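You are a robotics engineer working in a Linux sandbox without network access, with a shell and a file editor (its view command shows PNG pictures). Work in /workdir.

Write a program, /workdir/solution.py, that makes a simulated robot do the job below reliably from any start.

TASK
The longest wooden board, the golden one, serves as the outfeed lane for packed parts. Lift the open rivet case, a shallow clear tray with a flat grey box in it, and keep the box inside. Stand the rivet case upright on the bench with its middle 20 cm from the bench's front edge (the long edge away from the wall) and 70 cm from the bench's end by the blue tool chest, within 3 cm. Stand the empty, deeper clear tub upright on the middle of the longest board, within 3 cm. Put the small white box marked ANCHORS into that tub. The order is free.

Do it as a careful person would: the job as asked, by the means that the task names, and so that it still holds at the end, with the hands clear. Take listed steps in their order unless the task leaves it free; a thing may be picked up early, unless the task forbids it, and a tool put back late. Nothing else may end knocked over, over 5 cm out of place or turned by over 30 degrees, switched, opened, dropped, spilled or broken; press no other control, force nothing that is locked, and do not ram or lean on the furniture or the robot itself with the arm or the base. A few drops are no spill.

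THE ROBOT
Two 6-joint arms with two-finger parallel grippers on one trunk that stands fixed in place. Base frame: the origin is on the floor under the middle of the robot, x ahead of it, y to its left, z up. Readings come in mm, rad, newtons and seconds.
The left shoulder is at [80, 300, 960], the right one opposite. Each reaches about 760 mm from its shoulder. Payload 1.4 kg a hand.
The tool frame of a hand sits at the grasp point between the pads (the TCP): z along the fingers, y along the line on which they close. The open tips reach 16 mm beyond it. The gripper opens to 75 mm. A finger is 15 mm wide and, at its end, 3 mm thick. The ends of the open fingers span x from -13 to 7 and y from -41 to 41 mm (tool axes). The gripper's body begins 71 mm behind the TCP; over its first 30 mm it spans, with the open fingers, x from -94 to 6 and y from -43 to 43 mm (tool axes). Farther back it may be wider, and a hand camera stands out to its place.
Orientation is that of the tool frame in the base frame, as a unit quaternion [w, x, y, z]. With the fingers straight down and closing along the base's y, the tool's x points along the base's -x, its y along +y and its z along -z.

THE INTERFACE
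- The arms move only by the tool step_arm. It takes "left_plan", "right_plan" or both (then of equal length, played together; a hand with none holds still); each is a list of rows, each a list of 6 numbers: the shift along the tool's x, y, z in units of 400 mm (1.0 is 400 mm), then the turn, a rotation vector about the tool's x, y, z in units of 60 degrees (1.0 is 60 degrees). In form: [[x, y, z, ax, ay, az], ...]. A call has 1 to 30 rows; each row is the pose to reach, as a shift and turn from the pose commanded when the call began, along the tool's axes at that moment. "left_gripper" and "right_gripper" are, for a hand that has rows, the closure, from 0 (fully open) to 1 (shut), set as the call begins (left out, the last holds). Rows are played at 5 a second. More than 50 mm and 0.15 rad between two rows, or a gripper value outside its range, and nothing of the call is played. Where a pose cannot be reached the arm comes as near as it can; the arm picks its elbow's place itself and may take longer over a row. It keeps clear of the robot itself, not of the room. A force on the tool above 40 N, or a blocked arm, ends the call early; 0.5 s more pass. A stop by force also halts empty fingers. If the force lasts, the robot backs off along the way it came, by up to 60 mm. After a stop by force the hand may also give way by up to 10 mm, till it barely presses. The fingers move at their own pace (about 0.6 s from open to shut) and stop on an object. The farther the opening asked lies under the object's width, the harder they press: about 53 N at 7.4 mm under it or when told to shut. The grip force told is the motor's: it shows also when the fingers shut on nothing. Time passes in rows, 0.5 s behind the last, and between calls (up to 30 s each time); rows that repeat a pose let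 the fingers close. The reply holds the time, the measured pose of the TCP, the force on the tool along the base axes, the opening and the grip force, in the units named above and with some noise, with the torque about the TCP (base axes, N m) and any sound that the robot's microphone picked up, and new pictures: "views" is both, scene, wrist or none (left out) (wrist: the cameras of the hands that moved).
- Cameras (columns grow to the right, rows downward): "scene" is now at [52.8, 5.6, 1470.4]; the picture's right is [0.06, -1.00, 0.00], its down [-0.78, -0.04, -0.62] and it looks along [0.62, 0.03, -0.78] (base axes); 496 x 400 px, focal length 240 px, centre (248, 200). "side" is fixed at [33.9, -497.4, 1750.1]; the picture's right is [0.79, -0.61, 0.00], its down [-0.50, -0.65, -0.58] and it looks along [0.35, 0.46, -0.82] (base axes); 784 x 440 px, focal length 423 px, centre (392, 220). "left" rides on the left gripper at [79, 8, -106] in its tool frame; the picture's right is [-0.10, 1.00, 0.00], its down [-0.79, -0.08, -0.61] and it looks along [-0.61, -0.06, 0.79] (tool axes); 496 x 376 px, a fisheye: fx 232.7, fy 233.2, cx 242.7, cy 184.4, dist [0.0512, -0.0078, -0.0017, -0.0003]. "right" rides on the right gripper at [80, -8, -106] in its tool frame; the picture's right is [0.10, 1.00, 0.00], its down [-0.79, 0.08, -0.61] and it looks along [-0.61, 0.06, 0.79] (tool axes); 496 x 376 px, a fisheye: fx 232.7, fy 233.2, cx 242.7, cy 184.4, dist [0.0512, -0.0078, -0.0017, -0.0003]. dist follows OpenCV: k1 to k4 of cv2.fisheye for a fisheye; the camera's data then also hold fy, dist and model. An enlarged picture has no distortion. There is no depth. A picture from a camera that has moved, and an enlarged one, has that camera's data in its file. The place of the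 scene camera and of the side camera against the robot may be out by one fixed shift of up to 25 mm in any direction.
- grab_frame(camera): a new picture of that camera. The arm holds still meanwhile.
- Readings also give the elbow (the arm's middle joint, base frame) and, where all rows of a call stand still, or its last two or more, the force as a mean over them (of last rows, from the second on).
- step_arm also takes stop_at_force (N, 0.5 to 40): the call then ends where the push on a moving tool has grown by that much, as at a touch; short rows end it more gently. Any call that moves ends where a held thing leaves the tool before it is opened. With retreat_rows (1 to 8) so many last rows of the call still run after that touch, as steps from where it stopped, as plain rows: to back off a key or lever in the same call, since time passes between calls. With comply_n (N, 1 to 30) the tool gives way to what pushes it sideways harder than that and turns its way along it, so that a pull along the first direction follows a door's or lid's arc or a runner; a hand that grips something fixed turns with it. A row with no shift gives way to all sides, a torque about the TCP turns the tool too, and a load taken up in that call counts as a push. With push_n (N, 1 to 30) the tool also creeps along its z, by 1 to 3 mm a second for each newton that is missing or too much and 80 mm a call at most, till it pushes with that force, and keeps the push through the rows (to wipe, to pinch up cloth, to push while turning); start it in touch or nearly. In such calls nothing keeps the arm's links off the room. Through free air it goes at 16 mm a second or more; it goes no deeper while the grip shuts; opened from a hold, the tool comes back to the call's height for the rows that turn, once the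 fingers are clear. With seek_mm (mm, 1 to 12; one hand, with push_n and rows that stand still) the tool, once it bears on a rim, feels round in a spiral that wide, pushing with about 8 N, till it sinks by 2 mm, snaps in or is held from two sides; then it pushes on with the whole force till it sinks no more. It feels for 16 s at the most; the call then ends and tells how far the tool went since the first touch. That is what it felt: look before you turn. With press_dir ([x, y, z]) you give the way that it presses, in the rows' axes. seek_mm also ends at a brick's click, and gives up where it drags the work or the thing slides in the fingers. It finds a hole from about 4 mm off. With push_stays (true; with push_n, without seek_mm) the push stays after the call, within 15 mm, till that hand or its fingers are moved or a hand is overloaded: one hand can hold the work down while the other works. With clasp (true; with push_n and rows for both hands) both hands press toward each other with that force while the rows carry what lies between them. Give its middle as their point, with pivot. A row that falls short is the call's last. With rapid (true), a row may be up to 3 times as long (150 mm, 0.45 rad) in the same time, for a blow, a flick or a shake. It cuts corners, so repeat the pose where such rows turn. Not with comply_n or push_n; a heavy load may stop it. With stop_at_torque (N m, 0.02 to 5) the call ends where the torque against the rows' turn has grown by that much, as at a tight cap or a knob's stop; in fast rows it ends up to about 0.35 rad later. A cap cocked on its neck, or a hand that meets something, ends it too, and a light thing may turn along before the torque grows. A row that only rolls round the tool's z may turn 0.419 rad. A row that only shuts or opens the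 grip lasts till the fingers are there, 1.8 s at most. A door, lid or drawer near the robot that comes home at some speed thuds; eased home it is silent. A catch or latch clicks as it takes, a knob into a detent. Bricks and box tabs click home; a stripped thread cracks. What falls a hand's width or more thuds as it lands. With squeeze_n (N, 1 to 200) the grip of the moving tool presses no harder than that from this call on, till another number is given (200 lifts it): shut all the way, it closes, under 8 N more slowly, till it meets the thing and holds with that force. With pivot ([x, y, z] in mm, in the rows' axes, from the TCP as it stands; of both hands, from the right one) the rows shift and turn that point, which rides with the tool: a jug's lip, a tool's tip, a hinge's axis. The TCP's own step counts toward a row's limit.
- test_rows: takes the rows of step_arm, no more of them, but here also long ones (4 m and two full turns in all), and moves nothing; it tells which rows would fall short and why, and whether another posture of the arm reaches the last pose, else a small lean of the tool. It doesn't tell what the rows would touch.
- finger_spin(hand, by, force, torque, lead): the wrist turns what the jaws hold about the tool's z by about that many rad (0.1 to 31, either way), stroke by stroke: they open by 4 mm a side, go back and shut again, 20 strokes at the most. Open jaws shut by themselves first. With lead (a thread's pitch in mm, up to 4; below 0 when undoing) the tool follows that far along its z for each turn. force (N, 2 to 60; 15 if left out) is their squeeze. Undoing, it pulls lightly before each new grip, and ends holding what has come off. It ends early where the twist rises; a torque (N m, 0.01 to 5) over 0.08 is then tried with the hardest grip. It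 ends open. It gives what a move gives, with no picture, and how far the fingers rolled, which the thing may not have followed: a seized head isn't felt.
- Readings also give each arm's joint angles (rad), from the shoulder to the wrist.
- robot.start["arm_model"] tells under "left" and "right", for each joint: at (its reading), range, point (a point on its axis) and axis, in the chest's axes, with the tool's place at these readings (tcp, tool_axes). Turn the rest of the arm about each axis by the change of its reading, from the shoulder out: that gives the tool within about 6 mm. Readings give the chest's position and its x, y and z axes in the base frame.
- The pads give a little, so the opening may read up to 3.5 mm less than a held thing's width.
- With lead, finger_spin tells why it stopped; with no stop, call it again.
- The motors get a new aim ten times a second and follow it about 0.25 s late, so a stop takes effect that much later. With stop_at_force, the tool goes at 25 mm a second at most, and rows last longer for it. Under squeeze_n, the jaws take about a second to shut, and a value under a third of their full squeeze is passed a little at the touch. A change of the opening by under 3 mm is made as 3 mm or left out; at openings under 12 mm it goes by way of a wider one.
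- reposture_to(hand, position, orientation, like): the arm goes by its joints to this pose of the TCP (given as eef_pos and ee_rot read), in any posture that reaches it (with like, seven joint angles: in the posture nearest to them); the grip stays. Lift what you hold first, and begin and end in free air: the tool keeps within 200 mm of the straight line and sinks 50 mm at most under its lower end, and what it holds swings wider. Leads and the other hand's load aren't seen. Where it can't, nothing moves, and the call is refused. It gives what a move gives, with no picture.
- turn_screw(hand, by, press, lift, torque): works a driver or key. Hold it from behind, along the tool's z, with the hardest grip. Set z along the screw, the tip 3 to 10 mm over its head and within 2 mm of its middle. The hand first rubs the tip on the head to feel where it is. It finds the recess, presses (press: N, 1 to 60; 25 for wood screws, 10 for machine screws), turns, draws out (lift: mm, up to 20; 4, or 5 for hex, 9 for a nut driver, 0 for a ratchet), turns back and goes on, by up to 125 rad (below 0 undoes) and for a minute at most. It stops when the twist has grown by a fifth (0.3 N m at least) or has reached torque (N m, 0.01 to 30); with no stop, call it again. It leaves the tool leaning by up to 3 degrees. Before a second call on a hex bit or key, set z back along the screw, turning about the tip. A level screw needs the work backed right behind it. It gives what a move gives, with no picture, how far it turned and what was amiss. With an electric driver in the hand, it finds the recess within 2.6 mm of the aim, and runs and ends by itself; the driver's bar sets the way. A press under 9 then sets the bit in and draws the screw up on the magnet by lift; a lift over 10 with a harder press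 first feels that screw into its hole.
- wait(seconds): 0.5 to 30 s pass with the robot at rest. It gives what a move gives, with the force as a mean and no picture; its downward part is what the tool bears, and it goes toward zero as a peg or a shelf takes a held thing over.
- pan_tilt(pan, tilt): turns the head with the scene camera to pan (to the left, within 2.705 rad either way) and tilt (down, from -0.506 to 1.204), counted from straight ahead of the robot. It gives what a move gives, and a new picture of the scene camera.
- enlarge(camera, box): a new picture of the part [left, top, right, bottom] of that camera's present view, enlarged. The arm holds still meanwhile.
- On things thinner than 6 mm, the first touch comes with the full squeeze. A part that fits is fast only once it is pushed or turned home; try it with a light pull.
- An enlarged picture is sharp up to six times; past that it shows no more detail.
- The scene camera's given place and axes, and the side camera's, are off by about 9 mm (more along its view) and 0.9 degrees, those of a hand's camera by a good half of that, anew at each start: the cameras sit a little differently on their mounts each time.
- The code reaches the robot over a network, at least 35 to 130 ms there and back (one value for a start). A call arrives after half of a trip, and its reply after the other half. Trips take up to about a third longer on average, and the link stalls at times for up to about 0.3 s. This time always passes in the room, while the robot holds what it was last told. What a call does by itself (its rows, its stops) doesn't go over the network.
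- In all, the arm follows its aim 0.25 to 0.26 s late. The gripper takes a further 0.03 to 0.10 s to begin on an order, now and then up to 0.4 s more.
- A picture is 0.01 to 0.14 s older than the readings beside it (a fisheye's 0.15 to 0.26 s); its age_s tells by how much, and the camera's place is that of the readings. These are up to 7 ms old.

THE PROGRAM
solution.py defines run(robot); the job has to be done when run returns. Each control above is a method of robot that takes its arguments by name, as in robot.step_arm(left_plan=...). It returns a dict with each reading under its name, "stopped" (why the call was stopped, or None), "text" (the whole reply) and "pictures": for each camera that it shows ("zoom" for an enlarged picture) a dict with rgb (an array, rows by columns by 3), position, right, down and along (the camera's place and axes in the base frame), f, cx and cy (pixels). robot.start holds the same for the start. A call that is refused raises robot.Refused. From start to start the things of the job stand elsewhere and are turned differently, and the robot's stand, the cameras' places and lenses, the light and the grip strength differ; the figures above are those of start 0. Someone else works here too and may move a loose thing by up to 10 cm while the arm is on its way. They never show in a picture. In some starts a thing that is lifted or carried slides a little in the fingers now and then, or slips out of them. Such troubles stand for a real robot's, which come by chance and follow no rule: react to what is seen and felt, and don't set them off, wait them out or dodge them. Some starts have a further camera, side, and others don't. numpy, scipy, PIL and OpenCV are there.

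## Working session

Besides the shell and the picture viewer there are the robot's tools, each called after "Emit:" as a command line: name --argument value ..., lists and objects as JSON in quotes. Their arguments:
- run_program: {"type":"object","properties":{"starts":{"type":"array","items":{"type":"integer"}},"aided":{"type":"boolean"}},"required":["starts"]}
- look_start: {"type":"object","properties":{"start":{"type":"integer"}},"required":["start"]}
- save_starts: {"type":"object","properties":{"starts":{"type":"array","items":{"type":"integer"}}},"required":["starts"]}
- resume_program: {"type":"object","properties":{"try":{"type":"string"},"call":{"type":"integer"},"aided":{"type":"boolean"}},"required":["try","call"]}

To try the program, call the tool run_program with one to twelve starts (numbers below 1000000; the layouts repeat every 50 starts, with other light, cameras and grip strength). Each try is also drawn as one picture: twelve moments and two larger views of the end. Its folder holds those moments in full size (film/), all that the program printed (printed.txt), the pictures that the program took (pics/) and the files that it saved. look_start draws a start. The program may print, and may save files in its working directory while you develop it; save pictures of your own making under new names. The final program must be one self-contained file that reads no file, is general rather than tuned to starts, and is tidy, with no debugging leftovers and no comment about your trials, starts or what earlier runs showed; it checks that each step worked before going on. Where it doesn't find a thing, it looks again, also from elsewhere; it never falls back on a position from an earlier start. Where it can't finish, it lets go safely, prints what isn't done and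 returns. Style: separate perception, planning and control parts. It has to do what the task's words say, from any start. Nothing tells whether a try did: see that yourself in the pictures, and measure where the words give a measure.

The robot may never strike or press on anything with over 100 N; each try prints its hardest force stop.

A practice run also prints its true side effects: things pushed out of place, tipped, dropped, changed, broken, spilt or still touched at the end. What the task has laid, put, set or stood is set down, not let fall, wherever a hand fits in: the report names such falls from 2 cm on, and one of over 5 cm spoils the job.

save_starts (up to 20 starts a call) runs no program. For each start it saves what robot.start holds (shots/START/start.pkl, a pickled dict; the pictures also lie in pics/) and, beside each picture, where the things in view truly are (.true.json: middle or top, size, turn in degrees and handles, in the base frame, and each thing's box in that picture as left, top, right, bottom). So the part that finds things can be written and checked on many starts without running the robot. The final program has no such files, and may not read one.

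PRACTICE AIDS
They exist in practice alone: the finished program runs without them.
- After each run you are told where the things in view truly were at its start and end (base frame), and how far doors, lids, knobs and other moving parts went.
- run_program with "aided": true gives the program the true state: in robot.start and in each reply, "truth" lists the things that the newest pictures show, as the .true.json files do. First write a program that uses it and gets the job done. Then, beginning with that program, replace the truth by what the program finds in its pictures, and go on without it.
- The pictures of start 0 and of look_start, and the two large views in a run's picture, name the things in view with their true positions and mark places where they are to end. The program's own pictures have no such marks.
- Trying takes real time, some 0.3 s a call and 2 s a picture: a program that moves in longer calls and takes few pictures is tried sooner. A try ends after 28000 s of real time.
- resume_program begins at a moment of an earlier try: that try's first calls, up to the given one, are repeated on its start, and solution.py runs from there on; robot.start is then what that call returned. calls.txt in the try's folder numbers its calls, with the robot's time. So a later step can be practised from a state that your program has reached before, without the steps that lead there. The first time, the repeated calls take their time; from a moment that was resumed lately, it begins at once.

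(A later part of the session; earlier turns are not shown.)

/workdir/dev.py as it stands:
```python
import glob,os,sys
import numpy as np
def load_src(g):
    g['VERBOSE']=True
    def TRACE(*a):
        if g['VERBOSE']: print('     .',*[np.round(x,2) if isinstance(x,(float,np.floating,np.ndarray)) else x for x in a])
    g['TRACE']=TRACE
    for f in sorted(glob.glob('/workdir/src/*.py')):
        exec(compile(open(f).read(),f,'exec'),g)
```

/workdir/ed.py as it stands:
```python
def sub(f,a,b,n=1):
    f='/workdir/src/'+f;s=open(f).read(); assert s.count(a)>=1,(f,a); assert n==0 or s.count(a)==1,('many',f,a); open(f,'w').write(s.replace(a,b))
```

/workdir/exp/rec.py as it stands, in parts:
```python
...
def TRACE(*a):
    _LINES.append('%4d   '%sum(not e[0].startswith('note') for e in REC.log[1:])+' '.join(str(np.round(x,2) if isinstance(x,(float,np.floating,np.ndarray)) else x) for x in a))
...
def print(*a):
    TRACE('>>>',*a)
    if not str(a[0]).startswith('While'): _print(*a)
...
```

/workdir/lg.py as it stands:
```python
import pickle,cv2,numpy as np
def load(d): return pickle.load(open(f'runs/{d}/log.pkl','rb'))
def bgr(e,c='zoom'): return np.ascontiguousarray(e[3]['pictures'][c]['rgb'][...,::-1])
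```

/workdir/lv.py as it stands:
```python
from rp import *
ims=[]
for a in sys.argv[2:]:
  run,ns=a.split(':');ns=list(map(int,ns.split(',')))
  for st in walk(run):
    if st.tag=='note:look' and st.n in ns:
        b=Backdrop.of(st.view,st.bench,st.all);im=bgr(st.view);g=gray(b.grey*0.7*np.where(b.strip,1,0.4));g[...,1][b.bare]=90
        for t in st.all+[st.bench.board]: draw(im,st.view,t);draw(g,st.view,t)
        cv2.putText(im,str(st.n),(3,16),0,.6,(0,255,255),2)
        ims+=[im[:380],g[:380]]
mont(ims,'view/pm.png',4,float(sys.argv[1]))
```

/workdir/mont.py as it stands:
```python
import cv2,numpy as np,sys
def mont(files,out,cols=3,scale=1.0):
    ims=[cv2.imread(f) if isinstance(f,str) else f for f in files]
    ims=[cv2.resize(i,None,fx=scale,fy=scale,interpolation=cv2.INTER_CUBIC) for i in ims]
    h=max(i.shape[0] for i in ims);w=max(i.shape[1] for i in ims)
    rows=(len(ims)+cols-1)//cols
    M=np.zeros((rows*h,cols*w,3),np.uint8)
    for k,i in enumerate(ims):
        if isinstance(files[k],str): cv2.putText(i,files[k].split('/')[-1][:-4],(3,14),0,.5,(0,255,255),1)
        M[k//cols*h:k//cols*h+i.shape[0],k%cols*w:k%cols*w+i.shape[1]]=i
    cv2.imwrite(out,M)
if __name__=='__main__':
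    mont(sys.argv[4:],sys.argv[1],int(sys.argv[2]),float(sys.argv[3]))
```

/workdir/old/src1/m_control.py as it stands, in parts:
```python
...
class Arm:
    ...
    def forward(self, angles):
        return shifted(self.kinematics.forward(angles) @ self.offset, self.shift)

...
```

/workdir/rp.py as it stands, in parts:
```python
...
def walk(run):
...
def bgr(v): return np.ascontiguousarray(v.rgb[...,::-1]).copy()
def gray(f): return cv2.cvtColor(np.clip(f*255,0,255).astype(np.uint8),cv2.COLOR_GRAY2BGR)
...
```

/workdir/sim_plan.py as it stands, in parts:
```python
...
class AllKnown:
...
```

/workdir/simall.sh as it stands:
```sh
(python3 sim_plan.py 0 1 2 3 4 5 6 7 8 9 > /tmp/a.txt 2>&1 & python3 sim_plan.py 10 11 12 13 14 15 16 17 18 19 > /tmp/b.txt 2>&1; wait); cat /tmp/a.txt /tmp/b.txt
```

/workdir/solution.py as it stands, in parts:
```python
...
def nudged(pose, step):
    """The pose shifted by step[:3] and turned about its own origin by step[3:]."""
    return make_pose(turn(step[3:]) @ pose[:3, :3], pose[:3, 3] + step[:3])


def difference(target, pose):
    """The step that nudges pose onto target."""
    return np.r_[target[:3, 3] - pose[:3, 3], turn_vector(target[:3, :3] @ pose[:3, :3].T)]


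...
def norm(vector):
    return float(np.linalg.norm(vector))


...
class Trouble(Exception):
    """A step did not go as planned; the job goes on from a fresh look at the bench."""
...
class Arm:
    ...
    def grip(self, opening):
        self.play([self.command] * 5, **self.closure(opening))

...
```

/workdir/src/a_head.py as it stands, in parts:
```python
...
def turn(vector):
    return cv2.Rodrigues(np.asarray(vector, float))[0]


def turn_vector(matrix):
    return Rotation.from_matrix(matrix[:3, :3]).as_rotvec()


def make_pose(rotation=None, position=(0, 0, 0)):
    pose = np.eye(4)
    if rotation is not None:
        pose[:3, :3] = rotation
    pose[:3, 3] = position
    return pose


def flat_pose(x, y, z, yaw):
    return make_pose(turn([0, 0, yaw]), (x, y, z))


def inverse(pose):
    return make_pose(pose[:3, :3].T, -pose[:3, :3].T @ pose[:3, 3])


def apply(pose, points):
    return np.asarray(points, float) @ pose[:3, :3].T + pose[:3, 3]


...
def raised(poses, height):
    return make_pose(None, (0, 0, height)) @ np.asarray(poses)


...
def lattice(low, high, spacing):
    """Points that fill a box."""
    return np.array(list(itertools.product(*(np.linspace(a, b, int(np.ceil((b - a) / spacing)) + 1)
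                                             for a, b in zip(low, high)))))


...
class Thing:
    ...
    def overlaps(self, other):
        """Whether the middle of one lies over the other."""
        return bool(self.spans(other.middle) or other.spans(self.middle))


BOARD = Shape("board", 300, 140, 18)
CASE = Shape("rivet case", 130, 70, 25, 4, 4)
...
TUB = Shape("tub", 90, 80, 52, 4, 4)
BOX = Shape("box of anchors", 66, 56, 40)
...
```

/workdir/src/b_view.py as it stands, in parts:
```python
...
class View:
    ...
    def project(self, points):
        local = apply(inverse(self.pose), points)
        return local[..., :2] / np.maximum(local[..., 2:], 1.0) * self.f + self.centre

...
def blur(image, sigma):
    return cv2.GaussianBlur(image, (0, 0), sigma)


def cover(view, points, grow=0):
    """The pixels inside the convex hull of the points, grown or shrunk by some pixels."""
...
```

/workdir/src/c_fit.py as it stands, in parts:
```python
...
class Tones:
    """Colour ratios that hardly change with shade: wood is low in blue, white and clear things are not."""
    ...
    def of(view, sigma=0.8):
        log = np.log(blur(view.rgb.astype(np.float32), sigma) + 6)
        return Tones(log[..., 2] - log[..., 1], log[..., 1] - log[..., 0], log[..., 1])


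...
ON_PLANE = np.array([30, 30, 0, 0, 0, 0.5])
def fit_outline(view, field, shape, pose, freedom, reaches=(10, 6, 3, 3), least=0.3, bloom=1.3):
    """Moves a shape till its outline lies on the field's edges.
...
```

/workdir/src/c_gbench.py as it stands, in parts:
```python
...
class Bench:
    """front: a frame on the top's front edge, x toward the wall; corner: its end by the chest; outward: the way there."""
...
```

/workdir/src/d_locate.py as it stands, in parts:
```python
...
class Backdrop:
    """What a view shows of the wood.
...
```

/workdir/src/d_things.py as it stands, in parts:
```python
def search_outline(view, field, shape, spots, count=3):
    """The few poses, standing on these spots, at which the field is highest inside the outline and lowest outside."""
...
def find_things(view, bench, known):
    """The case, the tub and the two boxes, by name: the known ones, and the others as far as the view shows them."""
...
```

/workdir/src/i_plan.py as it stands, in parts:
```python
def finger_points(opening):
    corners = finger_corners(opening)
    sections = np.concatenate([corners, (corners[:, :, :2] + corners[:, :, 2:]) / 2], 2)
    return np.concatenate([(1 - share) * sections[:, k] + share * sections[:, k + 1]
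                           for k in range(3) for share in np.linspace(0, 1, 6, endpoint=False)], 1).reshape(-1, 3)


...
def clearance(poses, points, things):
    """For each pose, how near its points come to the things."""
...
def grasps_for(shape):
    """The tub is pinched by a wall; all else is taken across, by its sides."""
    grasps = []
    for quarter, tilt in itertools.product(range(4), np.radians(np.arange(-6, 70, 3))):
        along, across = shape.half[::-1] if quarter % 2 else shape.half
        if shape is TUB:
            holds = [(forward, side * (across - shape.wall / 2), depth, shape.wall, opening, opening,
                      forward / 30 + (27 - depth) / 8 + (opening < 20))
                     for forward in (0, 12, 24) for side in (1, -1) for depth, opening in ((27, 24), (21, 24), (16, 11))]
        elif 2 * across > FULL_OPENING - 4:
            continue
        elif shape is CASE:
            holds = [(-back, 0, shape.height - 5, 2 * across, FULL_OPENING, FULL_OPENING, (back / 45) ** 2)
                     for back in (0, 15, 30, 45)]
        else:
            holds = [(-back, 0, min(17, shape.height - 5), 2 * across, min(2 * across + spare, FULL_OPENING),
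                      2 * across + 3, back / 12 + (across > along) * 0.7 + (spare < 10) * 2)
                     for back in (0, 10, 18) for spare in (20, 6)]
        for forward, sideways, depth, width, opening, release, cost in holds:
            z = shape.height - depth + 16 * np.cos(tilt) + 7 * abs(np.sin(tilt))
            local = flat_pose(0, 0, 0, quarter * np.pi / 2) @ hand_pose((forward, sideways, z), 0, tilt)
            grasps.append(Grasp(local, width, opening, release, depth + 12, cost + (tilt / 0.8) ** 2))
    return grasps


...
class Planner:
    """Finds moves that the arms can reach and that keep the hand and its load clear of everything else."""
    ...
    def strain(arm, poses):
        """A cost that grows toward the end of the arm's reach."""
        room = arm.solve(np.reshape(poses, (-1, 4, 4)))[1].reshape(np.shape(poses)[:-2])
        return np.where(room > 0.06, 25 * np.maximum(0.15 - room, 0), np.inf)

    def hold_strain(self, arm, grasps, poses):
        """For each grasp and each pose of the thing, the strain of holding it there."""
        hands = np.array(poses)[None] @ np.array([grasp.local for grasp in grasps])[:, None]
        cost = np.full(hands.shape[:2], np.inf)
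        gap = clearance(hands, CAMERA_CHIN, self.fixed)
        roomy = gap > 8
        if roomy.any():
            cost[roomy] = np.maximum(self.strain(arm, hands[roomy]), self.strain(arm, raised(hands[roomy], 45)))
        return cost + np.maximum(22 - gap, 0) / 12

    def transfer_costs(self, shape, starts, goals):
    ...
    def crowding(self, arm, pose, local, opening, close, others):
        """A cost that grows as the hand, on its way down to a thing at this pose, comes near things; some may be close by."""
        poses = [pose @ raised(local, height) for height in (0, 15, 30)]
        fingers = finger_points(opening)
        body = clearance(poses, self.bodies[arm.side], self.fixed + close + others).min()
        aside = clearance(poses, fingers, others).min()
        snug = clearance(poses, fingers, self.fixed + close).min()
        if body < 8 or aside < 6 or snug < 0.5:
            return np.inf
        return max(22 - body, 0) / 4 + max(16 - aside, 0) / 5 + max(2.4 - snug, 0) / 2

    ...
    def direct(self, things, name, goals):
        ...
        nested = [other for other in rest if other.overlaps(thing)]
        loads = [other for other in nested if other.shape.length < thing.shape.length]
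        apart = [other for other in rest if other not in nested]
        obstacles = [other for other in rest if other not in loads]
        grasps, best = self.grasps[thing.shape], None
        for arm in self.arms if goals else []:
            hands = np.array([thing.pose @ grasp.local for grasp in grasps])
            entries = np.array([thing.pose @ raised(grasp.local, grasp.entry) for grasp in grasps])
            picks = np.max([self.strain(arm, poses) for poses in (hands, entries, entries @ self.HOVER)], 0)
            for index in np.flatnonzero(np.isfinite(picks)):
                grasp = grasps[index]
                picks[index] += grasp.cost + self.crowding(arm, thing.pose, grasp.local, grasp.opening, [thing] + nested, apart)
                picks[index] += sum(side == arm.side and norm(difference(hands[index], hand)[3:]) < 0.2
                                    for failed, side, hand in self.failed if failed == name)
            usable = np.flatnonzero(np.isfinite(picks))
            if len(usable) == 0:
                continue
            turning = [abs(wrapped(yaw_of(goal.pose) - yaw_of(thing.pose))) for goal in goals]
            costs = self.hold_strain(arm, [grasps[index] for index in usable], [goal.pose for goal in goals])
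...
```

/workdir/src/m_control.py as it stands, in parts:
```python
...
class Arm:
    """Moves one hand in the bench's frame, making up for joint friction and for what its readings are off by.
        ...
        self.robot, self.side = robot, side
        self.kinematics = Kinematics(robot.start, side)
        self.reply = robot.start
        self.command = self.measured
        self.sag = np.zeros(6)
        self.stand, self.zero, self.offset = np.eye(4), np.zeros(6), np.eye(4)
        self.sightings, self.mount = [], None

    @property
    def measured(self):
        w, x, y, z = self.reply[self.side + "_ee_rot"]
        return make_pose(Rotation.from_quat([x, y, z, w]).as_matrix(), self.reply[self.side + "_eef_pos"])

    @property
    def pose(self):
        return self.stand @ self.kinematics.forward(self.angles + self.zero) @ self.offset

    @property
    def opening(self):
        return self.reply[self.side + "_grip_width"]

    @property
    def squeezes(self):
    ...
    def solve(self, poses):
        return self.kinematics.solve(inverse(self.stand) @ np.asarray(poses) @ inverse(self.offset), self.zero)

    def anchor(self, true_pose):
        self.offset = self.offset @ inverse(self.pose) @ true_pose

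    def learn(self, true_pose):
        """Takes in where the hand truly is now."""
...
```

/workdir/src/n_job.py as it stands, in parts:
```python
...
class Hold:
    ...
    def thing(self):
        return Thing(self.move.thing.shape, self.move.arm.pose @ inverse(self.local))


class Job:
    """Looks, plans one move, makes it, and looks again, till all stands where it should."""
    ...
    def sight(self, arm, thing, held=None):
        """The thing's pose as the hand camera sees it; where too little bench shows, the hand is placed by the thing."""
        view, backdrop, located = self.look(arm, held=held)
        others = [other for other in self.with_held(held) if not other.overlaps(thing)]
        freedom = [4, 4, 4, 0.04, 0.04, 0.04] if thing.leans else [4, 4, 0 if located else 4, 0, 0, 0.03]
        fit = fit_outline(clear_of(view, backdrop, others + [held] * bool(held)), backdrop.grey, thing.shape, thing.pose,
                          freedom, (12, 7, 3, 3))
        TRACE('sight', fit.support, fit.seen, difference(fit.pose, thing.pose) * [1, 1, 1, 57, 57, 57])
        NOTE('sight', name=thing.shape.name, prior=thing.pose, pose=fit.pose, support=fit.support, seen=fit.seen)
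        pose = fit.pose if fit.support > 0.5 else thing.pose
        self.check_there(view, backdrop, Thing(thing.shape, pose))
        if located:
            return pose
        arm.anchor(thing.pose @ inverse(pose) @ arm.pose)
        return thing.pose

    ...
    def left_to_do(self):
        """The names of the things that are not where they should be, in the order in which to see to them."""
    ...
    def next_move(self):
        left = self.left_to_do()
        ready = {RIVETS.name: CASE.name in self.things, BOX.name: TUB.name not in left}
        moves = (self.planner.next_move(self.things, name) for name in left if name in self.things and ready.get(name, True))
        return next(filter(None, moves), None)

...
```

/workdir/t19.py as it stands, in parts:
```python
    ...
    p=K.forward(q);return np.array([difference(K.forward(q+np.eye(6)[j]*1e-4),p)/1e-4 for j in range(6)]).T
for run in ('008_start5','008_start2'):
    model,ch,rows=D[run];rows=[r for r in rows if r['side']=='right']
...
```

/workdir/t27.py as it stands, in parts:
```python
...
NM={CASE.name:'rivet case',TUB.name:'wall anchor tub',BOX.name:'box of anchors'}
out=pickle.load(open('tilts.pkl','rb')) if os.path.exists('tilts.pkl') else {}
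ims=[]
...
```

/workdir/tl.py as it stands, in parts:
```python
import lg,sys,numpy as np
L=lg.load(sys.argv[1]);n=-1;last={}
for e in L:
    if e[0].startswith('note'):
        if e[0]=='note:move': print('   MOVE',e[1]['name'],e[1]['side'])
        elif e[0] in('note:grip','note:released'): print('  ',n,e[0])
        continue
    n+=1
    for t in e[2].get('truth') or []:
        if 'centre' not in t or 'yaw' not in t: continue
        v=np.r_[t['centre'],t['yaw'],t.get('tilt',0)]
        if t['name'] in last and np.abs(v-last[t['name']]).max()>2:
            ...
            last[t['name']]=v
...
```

```bash
cd /workdir; export OMP_NUM_THREADS=1; python - <<'E'
from ed import sub
sub('m_control.py','''        return self.stand @ self.kinematics.forward(self.angles + self.zero) @ self.offset
''','''        return self.modelled @ self.offset
''')
sub('m_control.py','''    @property
    def pose(self):
''','''    @property
    def modelled(self):
        return self.stand @ self.kinematics.forward(self.angles + self.zero)

    @property
    def pose(self):
''')
sub('m_control.py','''        self.offset = self.offset @ inverse(self.pose) @ true_pose
''','''        offset = inverse(self.modelled) @ true_pose
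        self.offset = make_pose(turn(turn_vector(offset)), offset[:3, 3])
''')
E
cat > t31.py <<'E'
from rp import *
import rp
rp.VERBOSE=False
from sim_plan import AllKnown
class R: pass
def state(run,n):
    for st in walk(run):
        if st.tag=='start': r=R();r.start=st.e[2];arms={s:Arm(r,s) for s in('left','right')}
        if not st.tag.startswith('note') and st.tag!='start':
            for s in arms:
                if s+'_ee_rot' in st.e[2]: arms[s].reply=st.e[2]
        if st.tag=='note:look' and st.lk['found']: arms[st.lk['side']].learn(st.lk['hand'])
        if st.tag=='note:survey' and st.n>=n: break
    b=st.bench;b.outward=b.front[:3,1];b.corner=apply(b.front,[0,apply(inverse(b.front),b.board.pose[:3,3])[1]+940,0])
    return st,Planner(list(arms.values()),b,AllKnown(b))
if __name__=='__main__':
    st,P=state(sys.argv[1],int(sys.argv[2]));name={'c':CASE,'t':TUB,'b':BOX}[sys.argv[3]].name
    th=st.things[name];print(th.pose)
    others=[o for o in st.things.values() if not o.overlaps(th)];nested=[o for o in st.things.values() if o.overlaps(th)]
    for arm in P.arms:
        rows=[]
        for g in P.grasps[th.shape]:
            h=th.pose@g.local;e=th.pose@raised(g.local,g.entry)
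            room=arm.solve([h,e,e@P.HOVER])[1]
            if room.min()>-0.0:
                rows.append((room.min(),np.degrees(np.arccos(-h[2,2])),g.local[:2,3],clearance([h],P.bodies[arm.side],P.fixed+nested+others)[0],clearance([h],finger_points(g.opening),P.fixed+nested)[0]))
        print(arm.side,len(rows))
        for r in rows[::max(1,len(rows)//14)]: print('  room %.2f tilt %.0f %s body %.1f fingers %.1f'%r)
    m=P.next_move(st.things,name);print(m and (m.arm.side,m.cost,m.goal[:3,3]))
E
python t31.py 010_start12 70 c
```

```text
[[   1.   -1.    0.  655.]
 [   1.    1.   -0. -322.]
 [   0.    0.    1.  915.]
 [   0.    0.    0.    1.]]
left 0
right 33
  room 0.01 tilt 51 [-30.   0.] body 13.5 fingers 2.5
  room 0.05 tilt 54 [-15.   0.] body 7.3 fingers 2.5
  room 0.13 tilt 54 [-45.   0.] body 4.2 fingers 2.5
  room 0.12 tilt 57 [-15.   0.] body -0.5 fingers 2.5
  room 0.19 tilt 57 [-45.   0.] body -3.6 fingers 2.5
  room 0.17 tilt 60 [-15.   0.] body -8.3 fingers 2.5
  room 0.23 tilt 60 [-45.   0.] body -11.4 fingers 2.5
  room 0.22 tilt 63 [-15.   0.] body -16.0 fingers 2.5
  room 0.27 tilt 63 [-45.   0.] body -19.1 fingers 2.5
  room 0.26 tilt 66 [-15.   0.] body -23.6 fingers 2.5
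  room 0.31 tilt 66 [-45.   0.] body -26.7 fingers 2.5
  room 0.30 tilt 69 [-15.   0.] body -31.1 fingers 2.5
  room 0.34 tilt 69 [-45.   0.] body -34.2 fingers 2.5
  room 0.33 tilt 72 [-15.   0.] body -38.6 fingers 2.5
  room 0.37 tilt 72 [-45.   0.] body -41.6 fingers 2.5
  room 0.36 tilt 75 [-15.   0.] body -45.8 fingers 2.5
  room 0.40 tilt 75 [-45.   0.] body -48.9 fingers 2.5
('left', np.float64(15.542761634750274), array([ 509.,  198.,  904.]))
```

```bash
cd /workdir; export OMP_NUM_THREADS=1; sed -n '/^ 254 /,/^ 277 /p' runs/010_start14/trace.txt | grep -v "locate\|content\|lid\|board 0" | head -30 | cut -c1-170; sed -n '255,268p' runs/010_start14/calls.txt | tr '\n' ' '; python tl.py 010_start14 | tail -22 | cut -c1-150; python lv.py 0.5 010_start14:258,261,266
```

```text
 254   thing tub 52 1.0 -0.02 0.0
 254   thing rivet case 25 0.99 0.25 0.0
 254   thing box of anchors 40 0.85 0.65 24.59
 254   >>> box r t78 w66 c5.6 [582.0, -67.0]
 258   look [ 0.  0.  0. -0.  0. -0.]
 258   sight 1.0 0.44 [-0.5  -0.89 -1.91  3.38  0.05  0.2 ]
 261   look [ 0.  0.  0.  0.  0. -0.]
 261   sight 0.91 0.4 [ 0.34 -0.16  0.55  3.72  0.3  -0.08]
 262   settled [-0.65 -1.2  -1.81]
 263   lower 3 [ 3.64 -1.12 13.19]
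 266   look [ 0.  0.  0. -0.  0. -0.]
 266   sight 0.6 0.41 [ 0.25 -0.25  0.5   2.09  0.33 -0.1 ]
 266   left? box of anchors 0.23
 266   >>> While moving the box of anchors: the box of anchors has been moved.
255 463.1 s step_arm 256 465.3 s step_arm 257 466.4 s pan_tilt 258 466.5 s enlarge 259 469.2 s step_arm 260 470.3 s pan_tilt 261 470.4 s enlarge 262 472.3 s step_arm 263 474.3 s step_arm 264 475.7 s step_arm 265 476.8 s pan_tilt 266 476.9 s enlarge 267 479.3 s step_arm 268 481.1 s step_arm 225 step_arm t=407 box of anchors [455.0, 265.0, 950.0, -160.0, 1.0]
228 step_arm t=411 box of anchors [459.0, 211.0, 950.0, -171.0, 1.0]
231 step_arm t=416 box of anchors [469.0, 124.0, 953.0, 173.0, 0.0]
234 step_arm t=420 box of anchors [477.0, 33.0, 981.0, 156.0, 0.0]
237 step_arm t=426 box of anchors [489.0, -54.0, 1036.0, 140.0, 0.0]
240 step_arm t=430 box of anchors [496.0, -142.0, 1003.0, 123.0, 1.0]
243 step_arm t=434 box of anchors [485.0, -151.0, 950.0, 118.0, 25.0]
   243 note:released
   MOVE box of anchors right
263 step_arm t=474 box of anchors [488.0, -147.0, 950.0, 116.0, 15.0]
   266 note:released
   MOVE box of anchors right
   287 note:grip
289 step_arm t=520 box of anchors [485.0, -149.0, 1007.0, 116.0, 14.0]
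290 step_arm t=522 box of anchors [486.0, -148.0, 1010.0, 115.0, 14.0]
293 step_arm t=527 box of anchors [531.0, -121.0, 1033.0, 124.0, 0.0]
296 step_arm t=532 box of anchors [598.0, -80.0, 1037.0, 139.0, 0.0]
300 step_arm t=536 box of anchors [599.0, -77.0, 1030.0, 138.0, 0.0]
301 step_arm t=539 box of anchors [598.0, -78.0, 966.0, 138.0, 1.0]
302 step_arm t=541 box of anchors [597.0, -78.0, 962.0, 138.0, 0.0]
   302 note:released
   304 note:released
```

View /workdir/view/pm.png

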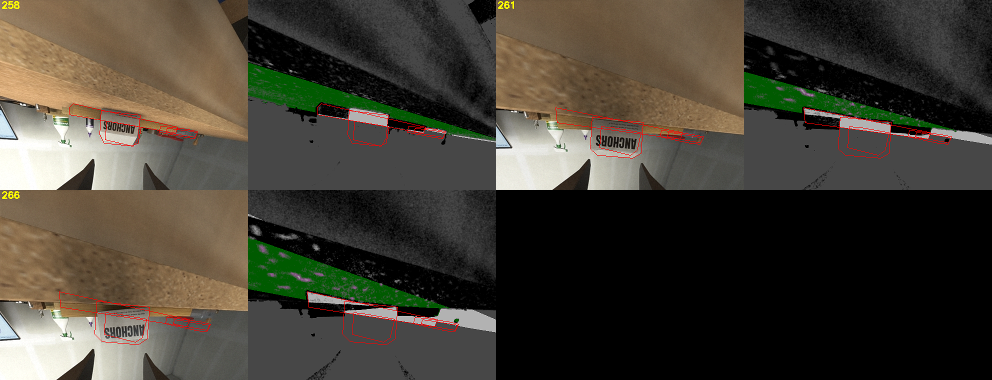

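```bash
cd /workdir; export OMP_NUM_THREADS=1; python - <<'E'
from ed import sub
sub('n_job.py','''        freedom = [4, 4, 4, 0.04, 0.04, 0.04] if thing.leans else [4, 4, 0 if located else 4, 0, 0, 0.03]
''','''        lean = 0.03 * (located and thing.leans)
        freedom = [4, 4, 4 * (thing.leans or not located), lean, lean, 0.03]
''')
sub('i_plan.py','depth + 12, cost + (tilt / 0.8) ** 2))','depth + 12, cost))')
sub('i_plan.py','''        return np.where(room > 0.06, 25 * np.maximum(0.15 - room, 0), np.inf)
''','''        return np.where(room > 0.025, 25 * np.maximum(0.15 - room, 0) + 250 * np.maximum(0.06 - room, 0), np.inf)

    @staticmethod
    def slant(hands):
        """A cost that grows as the hand leans, for its camera then sees less of the bench."""
        return 0.8 * np.arccos(np.clip(-hands[..., 2, 2], -1, 1)) ** 2
''')
sub('i_plan.py','''        roomy = gap > 8
''','''        roomy = gap > 5
''')
sub('i_plan.py','''        return cost + np.maximum(22 - gap, 0) / 12
''','''        return cost + np.maximum(22 - gap, 0) / 12 + self.slant(hands)
''')
sub('i_plan.py','''        if body < 8 or aside < 6 or snug < 0.5:
            return np.inf
        return max(22 - body, 0) / 4 + max(16 - aside, 0) / 5 + max(2.4 - snug, 0) / 2''','''        if body < 5 or aside < 4 or snug < 0.5:
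            return np.inf
        tight = 2 * (max(8 - body, 0) + max(6 - aside, 0))
        return tight + max(22 - body, 0) / 4 + max(16 - aside, 0) / 5 + max(2.4 - snug, 0) / 2''')
sub('i_plan.py','''entries @ self.HOVER)], 0)
''','''entries @ self.HOVER)], 0)
            picks += self.slant(hands)
''')
E
cat > exp/e_rim.py <<'E'

_carry=Job.carry
_state={'n':0}
def _carry2(self,hold):
    m=hold.move
    if m.thing.shape.name==BOX.name and TUB.name not in self.left_to_do() and _state['n']<1 and norm((m.goal-self.things[TUB.name].pose)[:2,3])<5:
        _state['n']+=1
        d=np.random.default_rng(int(abs(self.bench.board.pose[1,3]*10))).uniform(12,55)
        path=[p for p in m.path if norm((p-m.goal)[:2,3])>d]
        a,b=path[-1],m.path[len(path)];da,db=(norm((p-m.goal)[:2,3]) for p in (a,b))
        m.path=path+[nudged(a,difference(b,a)*(da-d)/(da-db))]
        _carry(self,hold)
        m.arm.grip(75);m.arm.grip(0)
        TRACE('>>> rimdrop %.0f'%d)
        raise Trouble('dropped')
    _carry(self,hold)
Job.carry=_carry2
E
cat src/*.py exp/e_rim.py exp/rec.py > solution.py; python -c "import solution"; bash simall.sh | cut -c1-260
```

```text
0 (540, -30) riv l t42 w70 c1.2 [ -5. 240.] | tub r t42 w4 c2.6 [0. 0.] | box l t51 w56 c2.0 [0. 0.] 6s
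1 (590, -130) riv r t48 w70 c8.9 [-12. 240.] | tub r t42 w4 c3.1 [0. 0.] | box r t60 w66 c3.3 [0. 0.] 4s
2 (590, -130) tub r t24 w4 c13.3 [-101. -220.] | riv r t48 w70 c9.3 [ -5. 240.] | tub r t42 w4 c2.8 [0. 0.] | box r t51 w66 c2.4 [0. 0.] 12s
3 (640, -130) tub r t27 w4 c11.5 [-101. -220.] | riv r t51 w70 c7.5 [-101.  260.] | riv l t45 w70 c1.5 [ -5. 240.] | tub r t51 w4 c3.5 [0. 0.] | box r t57 w56 c2.6 [ 0. -0.] 9s
4 (590, -130) tub r t21 w4 c11.9 [-101. -220.] | riv r t48 w70 c8.5 [-12. 240.] | tub r t51 w4 c2.6 [0. 0.] | box r t51 w56 c1.9 [0. 0.] 12s
5 (690, -80) box r t51 w56 c32.7 [-135. -140.] | tub r t45 w4 c22.3 [-101. -260.] | riv r t57 w70 c15.5 [-101.  220.] | riv l t45 w70 c2.9 [ -5. 240.] | tub r t63 w4 c8.0 [-7.  0.] | box r t66 w56 c4.1 [-7.  0.] 12s
6 (590, -180) riv r t45 w70 c3.8 [ -5. 240.] | tub r t42 w4 c2.0 [0. 0.] | box r t51 w56 c2.4 [0. 0.] 4s
7 (590, -80) riv l t51 w70 c9.8 [ -5. 240.] | tub r t51 w4 c4.0 [0. 0.] | box l t66 w56 c4.1 [ 0. -0.] 4s
8 (590, -180) riv r t45 w70 c5.1 [ -5. 240.] | tub r t39 w4 c1.9 [0. 0.] | box r t48 w56 c1.5 [0. 0.] 4s
9 (590, -130) box l t24 w66 c13.0 [-135.  340.] | riv r t36 w70 c9.5 [-101.  220.] | riv l t39 w70 c1.0 [ -5. 240.] | tub r t42 w4 c2.7 [0. 0.] | box r t60 w56 c2.6 [0. 0.] 17s
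10 (590, -80) box l t33 w56 c12.9 [-135.  340.] | riv r t42 w70 c9.3 [-101.  220.] | riv l t39 w70 c1.0 [ -5. 240.] | tub r t48 w4 c3.7 [0. 0.] | box l t63 w56 c3.6 [0. 0.] 14s
11 (640, -180) riv r t51 w70 c6.7 [-101.  260.] | riv l t45 w70 c2.2 [ -5. 240.] | tub r t51 w4 c3.1 [0. 0.] | box r t54 w56 c3.6 [ 0. -0.] 5s
12 (640, -130) box l t33 w56 c9.9 [-135.  340.] | riv r t51 w70 c6.2 [-101.  220.] | riv l t45 w70 c1.6 [ -5. 240.] | tub r t54 w4 c4.2 [0. 0.] | box r t63 w56 c3.8 [0. 0.] 7s
13 (590, -130) riv r t48 w70 c7.1 [-12. 240.] | tub r t48 w4 c2.9 [0. 0.] | box r t57 w56 c2.4 [0. 0.] 4s
14 (590, -80) riv l t51 w70 c9.4 [ -5. 240.] | tub r t48 w4 c2.5 [0. 0.] | box r t51 w56 c1.7 [ 0. -0.] 4s
15 (590, -180) riv r t45 w70 c2.6 [ -5. 240.] | tub r t39 w4 c1.9 [0. 0.] | box r t48 w56 c1.8 [0. 0.] 4s
16 (640, -180) box l t33 w56 c12.8 [-135.  340.] | riv r t48 w70 c9.4 [-101.  220.] | riv l t45 w70 c2.2 [ -5. 240.] | tub r t51 w4 c3.7 [0. 0.] | box r t60 w66 c3.1 [0. 0.] 12s
17 (590, -180) riv r t45 w70 c3.2 [ -5. 240.] | tub r t39 w4 c2.5 [0. 0.] | box r t45 w66 c2.1 [0. 0.] 4s
18 (590, -130) riv r t48 w70 c9.1 [ -5. 240.] | tub r t42 w4 c2.1 [0. 0.] | box r t51 w56 c1.9 [0. 0.] 5s
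19 (590, -180) riv r t45 w70 c5.2 [-12. 240.] | tub r t39 w4 c2.4 [0. 0.] | box r t48 w66 c2.6 [ 0. -0.] 4s
```

Emit:
run_program --starts '[8,9,11,16,17,18,19,13]' --aided true

```text
start 8: the program ran to its end; ended at 238 s after 136 calls; force stops 0; side effects: none; picture: runs/011_start8/film.png
truly, at the start (base frame, mm): rivet case middle [590.0, -140.0, 950.0], turned -90.0 degrees; bench wing top top [870.0, 130.0, 920.0], turned -90.0 degrees; wall anchor tub middle [429.0, -292.0, 946.0], turned 34.0 degrees; oak sign board middle [590.0, -180.0, 929.0], turned -90.0 degrees; box of anchors middle [450.0, -146.0, 940.0], turned 8.0 degrees; box of rivets middle [590.0, -140.0, 950.0], turned -90.0 degrees; sponge middle [725.0, 365.0, 936.0]; sanding block middle [735.0, 255.0, 935.0], turned -18.0 degrees; rubber stamp middle [700.0, 475.0, 959.0], turned -78.0 degrees
truly, at the end (base frame, mm): rivet case middle [585.0, 66.0, 932.0], turned -54.0 degrees; bench wing top top [870.0, 130.0, 920.0], turned -90.0 degrees; wall anchor tub middle [591.0, -181.0, 964.0], turned 15.0 degrees; oak sign board middle [590.0, -180.0, 929.0], turned -90.0 degrees; box of anchors middle [556.0, -167.0, 1010.0], turned 13.0 degrees
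All is in place.

start 9: the program ran to its end; ended at 306 s after 170 calls; force stops 0; side effects: none; picture: runs/011_start9/film.png
truly, at the start (base frame, mm): rivet case middle [590.0, -90.0, 950.0], turned -90.0 degrees; bench wing top top [870.0, 180.0, 920.0], turned -90.0 degrees; wall anchor tub middle [429.0, -54.0, 946.0], turned 167.0 degrees; oak sign board middle [590.0, -130.0, 929.0], turned -90.0 degrees; box of anchors middle [463.0, 98.0, 940.0], turned -134.0 degrees; box of rivets middle [590.0, -90.0, 950.0], turned -90.0 degrees; sanding block middle [735.0, 305.0, 935.0], turned -18.0 degrees; sponge middle [725.0, 415.0, 936.0]
truly, at the end (base frame, mm): rivet case middle [580.0, 117.0, 932.0], turned -29.0 degrees; bench wing top top [870.0, 180.0, 920.0], turned -90.0 degrees; wall anchor tub middle [592.0, -129.0, 964.0], turned 179.0 degrees; oak sign board middle [590.0, -130.0, 929.0], turned -90.0 degrees; box of anchors middle [578.0, -102.0, 1010.0], turned -175.0 degrees
All is in place.

start 11: the program ran to its end; ended at 381 s after 225 calls; force stops 0; side effects: none; picture: runs/011_start11/film.png
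truly, at the start (base frame, mm): rivet case middle [640.0, -140.0, 950.0], turned -90.0 degrees; bench wing top top [920.0, 130.0, 920.0], turned -90.0 degrees; wall anchor tub middle [482.0, -306.0, 946.0], turned -148.0 degrees; oak sign board middle [640.0, -180.0, 929.0], turned -90.0 degrees; box of anchors middle [475.0, -66.0, 940.0], turned -112.0 degrees; box of rivets middle [640.0, -140.0, 950.0], turned -90.0 degrees
truly, at the end (base frame, mm): rivet case middle [636.0, 61.0, 932.0], turned -101.0 degrees; bench wing top top [920.0, 130.0, 920.0], turned -90.0 degrees; wall anchor tub middle [645.0, -176.0, 964.0], turned -170.0 degrees; oak sign board middle [640.0, -180.0, 929.0], turned -90.0 degrees; box of anchors middle [643.0, -177.0, 962.0], turned 9.0 degrees
All is in place.

start 16: the program ran to its end; ended at 293 s after 168 calls; force stops 0; side effects: none; picture: runs/011_start16/film.png
truly, at the start (base frame, mm): rivet case middle [640.0, -140.0, 950.0], turned -90.0 degrees; bench wing top top [920.0, 130.0, 920.0], turned -90.0 degrees; wall anchor tub middle [484.0, -152.0, 946.0], turned 110.0 degrees; oak sign board middle [640.0, -180.0, 929.0], turned -90.0 degrees; box of anchors middle [467.0, 41.0, 940.0], turned -73.0 degrees; box of rivets middle [640.0, -140.0, 950.0], turned -90.0 degrees
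truly, at the end (base frame, mm): rivet case middle [628.0, 58.0, 932.0], turned -60.0 degrees; bench wing top top [920.0, 130.0, 920.0], turned -90.0 degrees; wall anchor tub middle [641.0, -178.0, 964.0], turned 100.0 degrees; oak sign board middle [640.0, -180.0, 929.0], turned -90.0 degrees; box of anchors middle [612.0, -141.0, 1010.0], turned -78.0 degrees
All is in place.

start 17: the program ran to its end; ended at 263 s after 152 calls; force stops 0; side effects: none; picture: runs/011_start17/film.png
truly, at the start (base frame, mm): rivet case middle [590.0, -140.0, 950.0], turned -90.0 degrees; bench wing top top [870.0, 130.0, 920.0], turned -90.0 degrees; wall anchor tub middle [437.0, -243.0, 946.0], turned 96.0 degrees; oak sign board middle [590.0, -180.0, 929.0], turned -90.0 degrees; box of anchors middle [437.0, 9.0, 940.0], turned -99.0 degrees; box of rivets middle [590.0, -140.0, 950.0], turned -90.0 degrees; sponge middle [725.0, 365.0, 936.0]; rubber stamp middle [700.0, 475.0, 959.0], turned -78.0 degrees; sanding block middle [735.0, 255.0, 935.0], turned -18.0 degrees
truly, at the end (base frame, mm): rivet case middle [578.0, 70.0, 932.0], turned -40.0 degrees; bench wing top top [870.0, 130.0, 920.0], turned -90.0 degrees; wall anchor tub middle [587.0, -174.0, 964.0], turned 53.0 degrees; oak sign board middle [590.0, -180.0, 929.0], turned -90.0 degrees; box of anchors middle [581.0, -175.0, 970.0], turned -115.0 degrees
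All is in place.

start 18: the program ran to its end; ended at 375 s after 214 calls; force stops 0; side effects: none; picture: runs/011_start18/film.png
truly, at the start (base frame, mm): rivet case middle [590.0, -90.0, 950.0], turned -90.0 degrees; bench wing top top [870.0, 180.0, 920.0], turned -90.0 degrees; wall anchor tub middle [447.0, -242.0, 946.0], turned 48.0 degrees; oak sign board middle [590.0, -130.0, 929.0], turned -90.0 degrees; box of anchors middle [451.0, 92.0, 940.0], turned -96.0 degrees; box of rivets middle [590.0, -90.0, 950.0], turned -90.0 degrees; sanding block middle [735.0, 305.0, 935.0], turned -18.0 degrees; sponge middle [725.0, 415.0, 936.0]
truly, at the end (base frame, mm): rivet case middle [583.0, 114.0, 932.0], turned -101.0 degrees; bench wing top top [870.0, 180.0, 920.0], turned -90.0 degrees; wall anchor tub middle [596.0, -130.0, 964.0], turned 37.0 degrees; oak sign board middle [590.0, -130.0, 929.0], turned -90.0 degrees; box of anchors middle [607.0, -137.0, 970.0], turned -152.0 degrees
  return _methods._mean(a, axis=axis, dtype=dtype,
  ret = ret.dtype.type(ret / rcount)
All is in place.

start 19: the program ran to its end; ended at 234 s after 134 calls; force stops 0; side effects: none; picture: runs/011_start19/film.png
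truly, at the start (base frame, mm): rivet case middle [590.0, -140.0, 950.0], turned -90.0 degrees; bench wing top top [870.0, 130.0, 920.0], turned -90.0 degrees; wall anchor tub middle [450.0, -252.0, 946.0], turned 118.0 degrees; oak sign board middle [590.0, -180.0, 929.0], turned -90.0 degrees; box of anchors middle [435.0, -49.0, 940.0], turned -174.0 degrees; box of rivets middle [590.0, -140.0, 950.0], turned -90.0 degrees; sponge middle [725.0, 365.0, 936.0]; sanding block middle [735.0, 255.0, 935.0], turned -18.0 degrees; rubber stamp middle [700.0, 475.0, 959.0], turned -78.0 degrees
truly, at the end (base frame, mm): rivet case middle [584.0, 61.0, 932.0], turned -80.0 degrees; bench wing top top [870.0, 130.0, 920.0], turned -90.0 degrees; wall anchor tub middle [594.0, -180.0, 964.0], turned 108.0 degrees; oak sign board middle [590.0, -180.0, 929.0], turned -90.0 degrees; box of anchors middle [577.0, -167.0, 1010.0], turned 115.0 degrees
All is in place.

start 13: the program ran to its end; ended at 230 s after 136 calls; force stops 0; side effects: none; picture: runs/011_start13/film.png
truly, at the start (base frame, mm): rivet case middle [590.0, -90.0, 950.0], turned -90.0 degrees; bench wing top top [870.0, 180.0, 920.0], turned -90.0 degrees; wall anchor tub middle [422.0, -256.0, 946.0], turned 85.0 degrees; oak sign board middle [590.0, -130.0, 929.0], turned -90.0 degrees; box of anchors middle [421.0, 82.0, 940.0], turned -134.0 degrees; box of rivets middle [590.0, -90.0, 950.0], turned -90.0 degrees; sanding block middle [735.0, 305.0, 935.0], turned -18.0 degrees; sponge middle [725.0, 415.0, 936.0]
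truly, at the end (base frame, mm): rivet case middle [577.0, 113.0, 932.0], turned -51.0 degrees; bench wing top top [870.0, 180.0, 920.0], turned -90.0 degrees; wall anchor tub middle [590.0, -127.0, 964.0], turned 61.0 degrees; oak sign board middle [590.0, -130.0, 929.0], turned -90.0 degrees; box of anchors middle [594.0, -127.0, 970.0], turned -120.0 degrees
All is in place.
```

```bash
cd /workdir; export OMP_NUM_THREADS=1; python rep.py 011
```

```text
011_start8 case 6 tub 1 box 38/46 | | riv r t45 w70 c6.6 [40]unseen | tub r t39 w4 c1.7 | box r t45 w56 c1.2 | rimdrop 41 | !box: dropped. | All is in place.
011_start9 case 9 tub 2 box 30/46 | | tub r t24 w4 c12.3 | riv r t48 w70 c9.1 | tub r t42 w4 c1.9 | box r t48 w56 c1.7 | rimdrop 33 | !box: dropped. | All is in place.
011_start11 case 1 tub 6 box 2/-2 | [27]MOVED tub 55 | riv r t48 w70 c6.1 | !case: the tub has been moved. | riv r t48 w70 c7.1 | riv l t45 w70 c1.7 | tub r t51 w4 c3.1 | box r t51 w56 c3.3 | rimdrop 55 | !box: dropped. [186]TILT box 180 | box r t54 w56 c1.8 [212]drop12.44 [225]TILT box 180 | All is in place.
011_start13 case 9 tub 3 box 4/6 | | riv r t48 w70 c7.6 | tub r t48 w4 c3.0 | box r t57 w56 c2.4 | rimdrop 13 | !box: dropped. [136]TILT box 90 | All is in place.
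011_start16 case 7 tub 2 box 47/46 | | tub r t24 w4 c14.0 | riv r t51 w70 c10.6 | tub r t51 w4 c3.4 | box r t54 w66 c2.6 [145]slid10/0° | rimdrop 44 | !box: dropped. | All is in place.
011_start17 case 12 tub 7 box 6/6 | | riv r t45 w70 c4.6 | tub r t42 w4 c2.6 [70]MOVED tub 87 | !tub: the tub has been moved. | tub r t54 w4 c3.1 | box r t51 w56 c2.2 [141]MOVED tub 6 | rimdrop 23 | !box: dropped. [152]TILT box 90 | All is in place.
011_start18 case 4 tub 6 box 13/6 | | riv r t51 w70 c10.4 [44]slid14/1° | riv l t48 w70 c6.0 | tub r t45 w4 c2.3 | box r t51 w56 c2.1 | rimdrop 37 | !box: dropped. [214]TILT box 90 | All is in place.
011_start19 case 1 tub 4 box 21/46 | | riv r t48 w70 c5.9 | tub r t42 w4 c2.6 | box r t48 w66 c2.8 | rimdrop 19 | !box: dropped. | All is in place.
```

```bash
cd /workdir; export OMP_NUM_THREADS=1; python t27.py 011; cat > t32.py <<'E'
from rp import *
import pickle
D=pickle.load(open('tilts.pkl','rb'));ims=[]
last={}
for k in D:
    if k[0][:3]=='011' or k[0] in('008_start2','008_start4'): last[k[0]]=k
for k in last.values():
    v,front,bp,T,tb=D[k];c=np.rint(v.project(bp[:3,3]+[0,0,55])).astype(int)
    t=Tones.of(v);cut=lambda i:i[max(c[1]-100,0):c[1]+100,c[0]-110:c[0]+110]
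    b=t.light+t.blue;bench=Bench(front,None,None,Thing(BOARD,bp));bd=Backdrop.of(v,bench,[]);w=np.median(b[bd.bare])
    ims+=[cut(bgr(v)),cut(gray((b-w+0.3)/1.3)),cut(gray((t.blue+0.55)/0.7))]
mont(ims,'view/pm.png',6,1.0)
print(list(last.values()))
E
python t32.py
```

```text
[('008_start2', 262), ('008_start4', 219), ('011_start11', 225), ('011_start13', 136), ('011_start16', 168), ('011_start17', 152), ('011_start18', 214), ('011_start19', 134), ('011_start8', 136), ('011_start9', 170)]
```

View /workdir/view/pm.png

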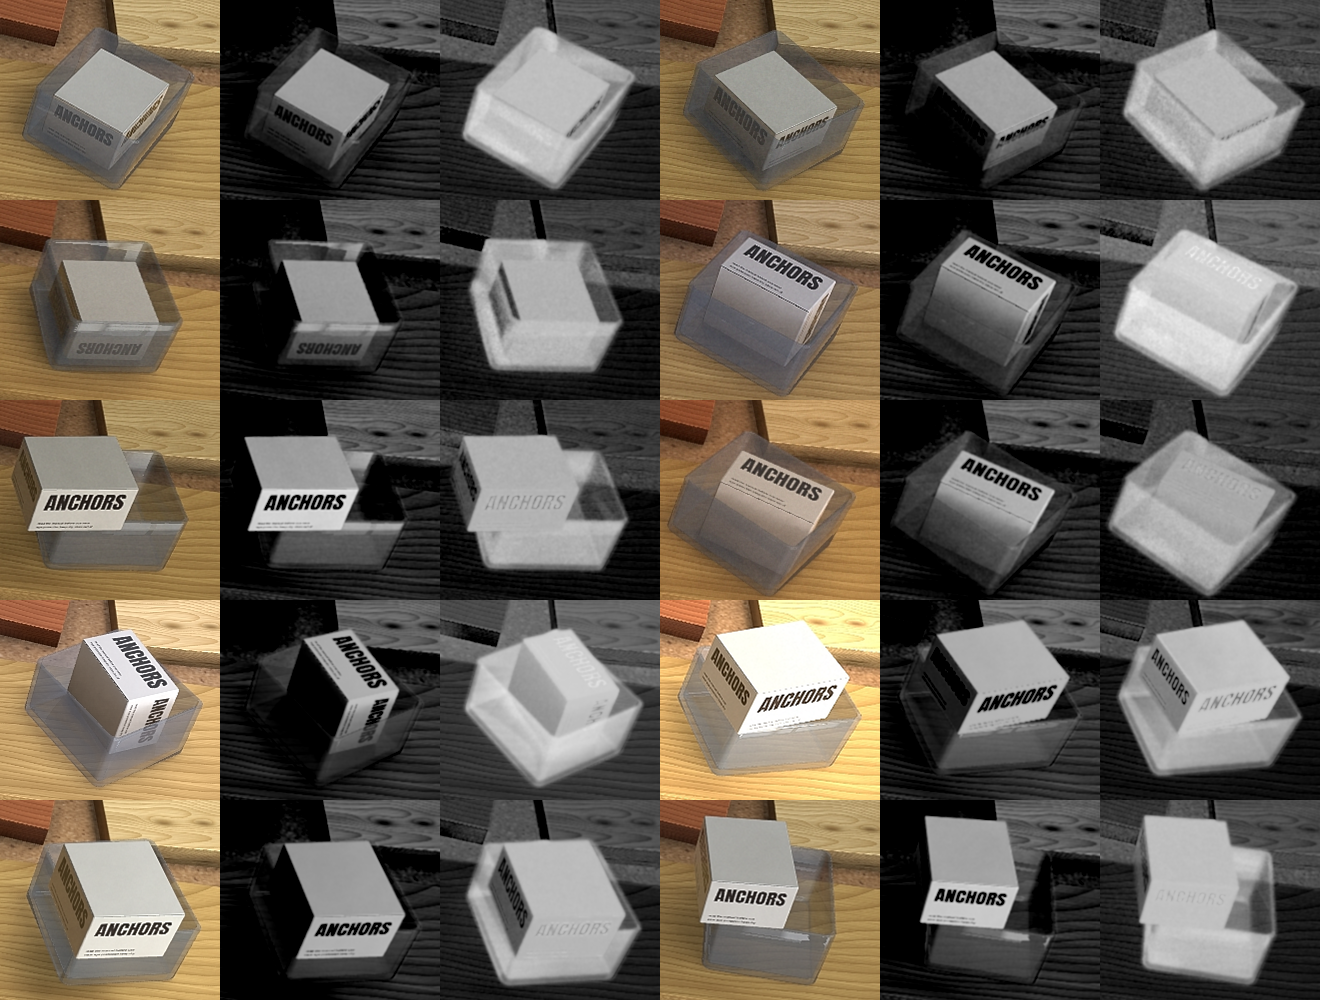

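```bash
cd /workdir; export OMP_NUM_THREADS=1; python t27.py 010; cat > t33.py <<'E'
from rp import *
import pickle,rp
rp.VERBOSE=False
D=pickle.load(open('tilts.pkl','rb'));ims=[]
last={}
for k in D:
    T=D[k][3]
    if norm(np.subtract(T[TUB.name]['centre'],T[BOX.name]['centre'])[:2])<60 and k[0][:3]!='007': last[k[0]]=k
for k in list(last.values())+[('011_start8',0),('011_start19',0),('011_start17',0)]:
    if k[1]==0: k=[q for q in D if q[0]==k[0]][-2]
    v,front,bp,T,tb=D[k];bench=Bench(front,None,None,Thing(BOARD,bp));bd=Backdrop.of(v,bench,[]);off=apply(bp,[0,0,9])-tb['centre']
    th=find_things(v,bench,{});tub=th[TUB.name]
    blue=bd.tones.light+bd.tones.blue
    blue=cv2.morphologyEx(blue,cv2.MORPH_CLOSE,np.ones((7,7),np.uint8))
    region=cover(v,tub.vertices);top=np.percentile(blue[region],90);w=np.median(blue[bd.bare])
    white=np.clip((blue-top+0.4)/0.25,0,1)
    spots=apply(tub.pose,lattice((-56,-56,52),(56,56,52),4))
    fits=[fit_outline(v,blue,BOX,p,ON_PLANE,least=0.1) for p in search_outline(v,blur(white,1.5),BOX,spots)]
    lid=replace(BOX,height=.1)
    lids=[fit_outline(v,blue,lid,tub.pose@flat_pose(0,0,44,y),[5,5,0,0,0,.15],least=.08).support for y in (0,np.pi/2)]
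    print(k,'z%d'%T[BOX.name]['centre'][2],'tub e%.0f %.0f°'%(norm(tub.middle-off-T[TUB.name]['centre']),np.degrees(np.arccos(min(1,tub.pose[2,2])))),'glow %.2f'%(top-w),'lid %.2f'%max(lids),['%.2f e%.0f'%(f.support,norm(Thing(BOX,f.pose).middle-off-T[BOX.name]['centre'])) for f in fits])
E
python t33.py
```

```text
('008_start2', 262) z962 tub e2 0° glow 0.45 lid 0.94 ['0.30 e49', '0.38 e75', '0.34 e74']
('008_start3', 192) z962 tub e1 0° glow 0.45 lid 0.93 ['0.39 e49', '0.50 e77', '0.36 e79']
('008_start4', 219) z962 tub e2 0° glow 0.47 lid 0.77 ['0.49 e78', '0.38 e76', '0.38 e50']
('008_start5', 268) z962 tub e1 0° glow 0.49 lid 0.79 ['0.33 e55', '0.32 e54', '0.55 e78']
('008_start6', 147) z962 tub e1 0° glow 0.45 lid 1.00 ['0.54 e75', '0.48 e72', '0.40 e49']
('011_start11', 225) z962 tub e1 0° glow 0.44 lid 0.72 ['0.36 e53', '0.39 e51', '0.39 e63']
('011_start13', 136) z970 tub e1 0° glow 0.49 lid 0.34 ['0.39 e60', '0.58 e63', '0.47 e66']
('011_start16', 168) z1010 tub e1 0° glow 0.71 lid 0.41 ['0.75 e1', '0.23 e13', '0.46 e8']
('011_start17', 152) z970 tub e1 0° glow 0.53 lid 0.71 ['0.52 e62', '0.24 e41', '0.50 e65']
('011_start18', 214) z970 tub e2 0° glow 0.52 lid 0.25 []
('011_start19', 134) z1010 tub e1 0° glow 0.56 lid 0.29 ['0.68 e1', '0.43 e8', '0.31 e2']
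('011_start8', 136) z1010 tub e0 0° glow 0.54 lid 0.49 ['0.71 e2', '0.35 e23', '0.48 e8']
('011_start9', 170) z1010 tub e2 0° glow 0.66 lid 0.28 ['0.83 e2', '0.34 e1', '0.83 e2']
('010_start10', 367) z962 tub e2 0° glow 0.46 lid 0.64 ['0.73 e61', '0.47 e76', '0.59 e72']
('010_start12', 144) z962 tub e1 0° glow 0.49 lid 0.97 ['0.65 e74', '0.29 e52', '0.61 e73']
('010_start14', 315) z962 tub e1 0° glow 0.48 lid 0.85 ['0.40 e49', '0.38 e75', '0.36 e75']
('010_start7', 301) z962 tub e1 0° glow 0.44 lid 0.94 ['0.48 e74', '0.48 e75', '0.35 e50']
('011_start8', 100) z940 tub e0 0° glow 0.05 lid 0.43 ['0.29 e234', '0.19 e138', '0.16 e127']
('011_start19', 102) z940 tub e1 0° glow 0.16 lid 0.47 ['0.44 e288', '0.40 e284', '0.35 e281']
('011_start17', 117) z940 tub e1 0° glow -0.01 lid 0.00 ['0.33 e299', '0.25 e302', '0.27 e211']
```

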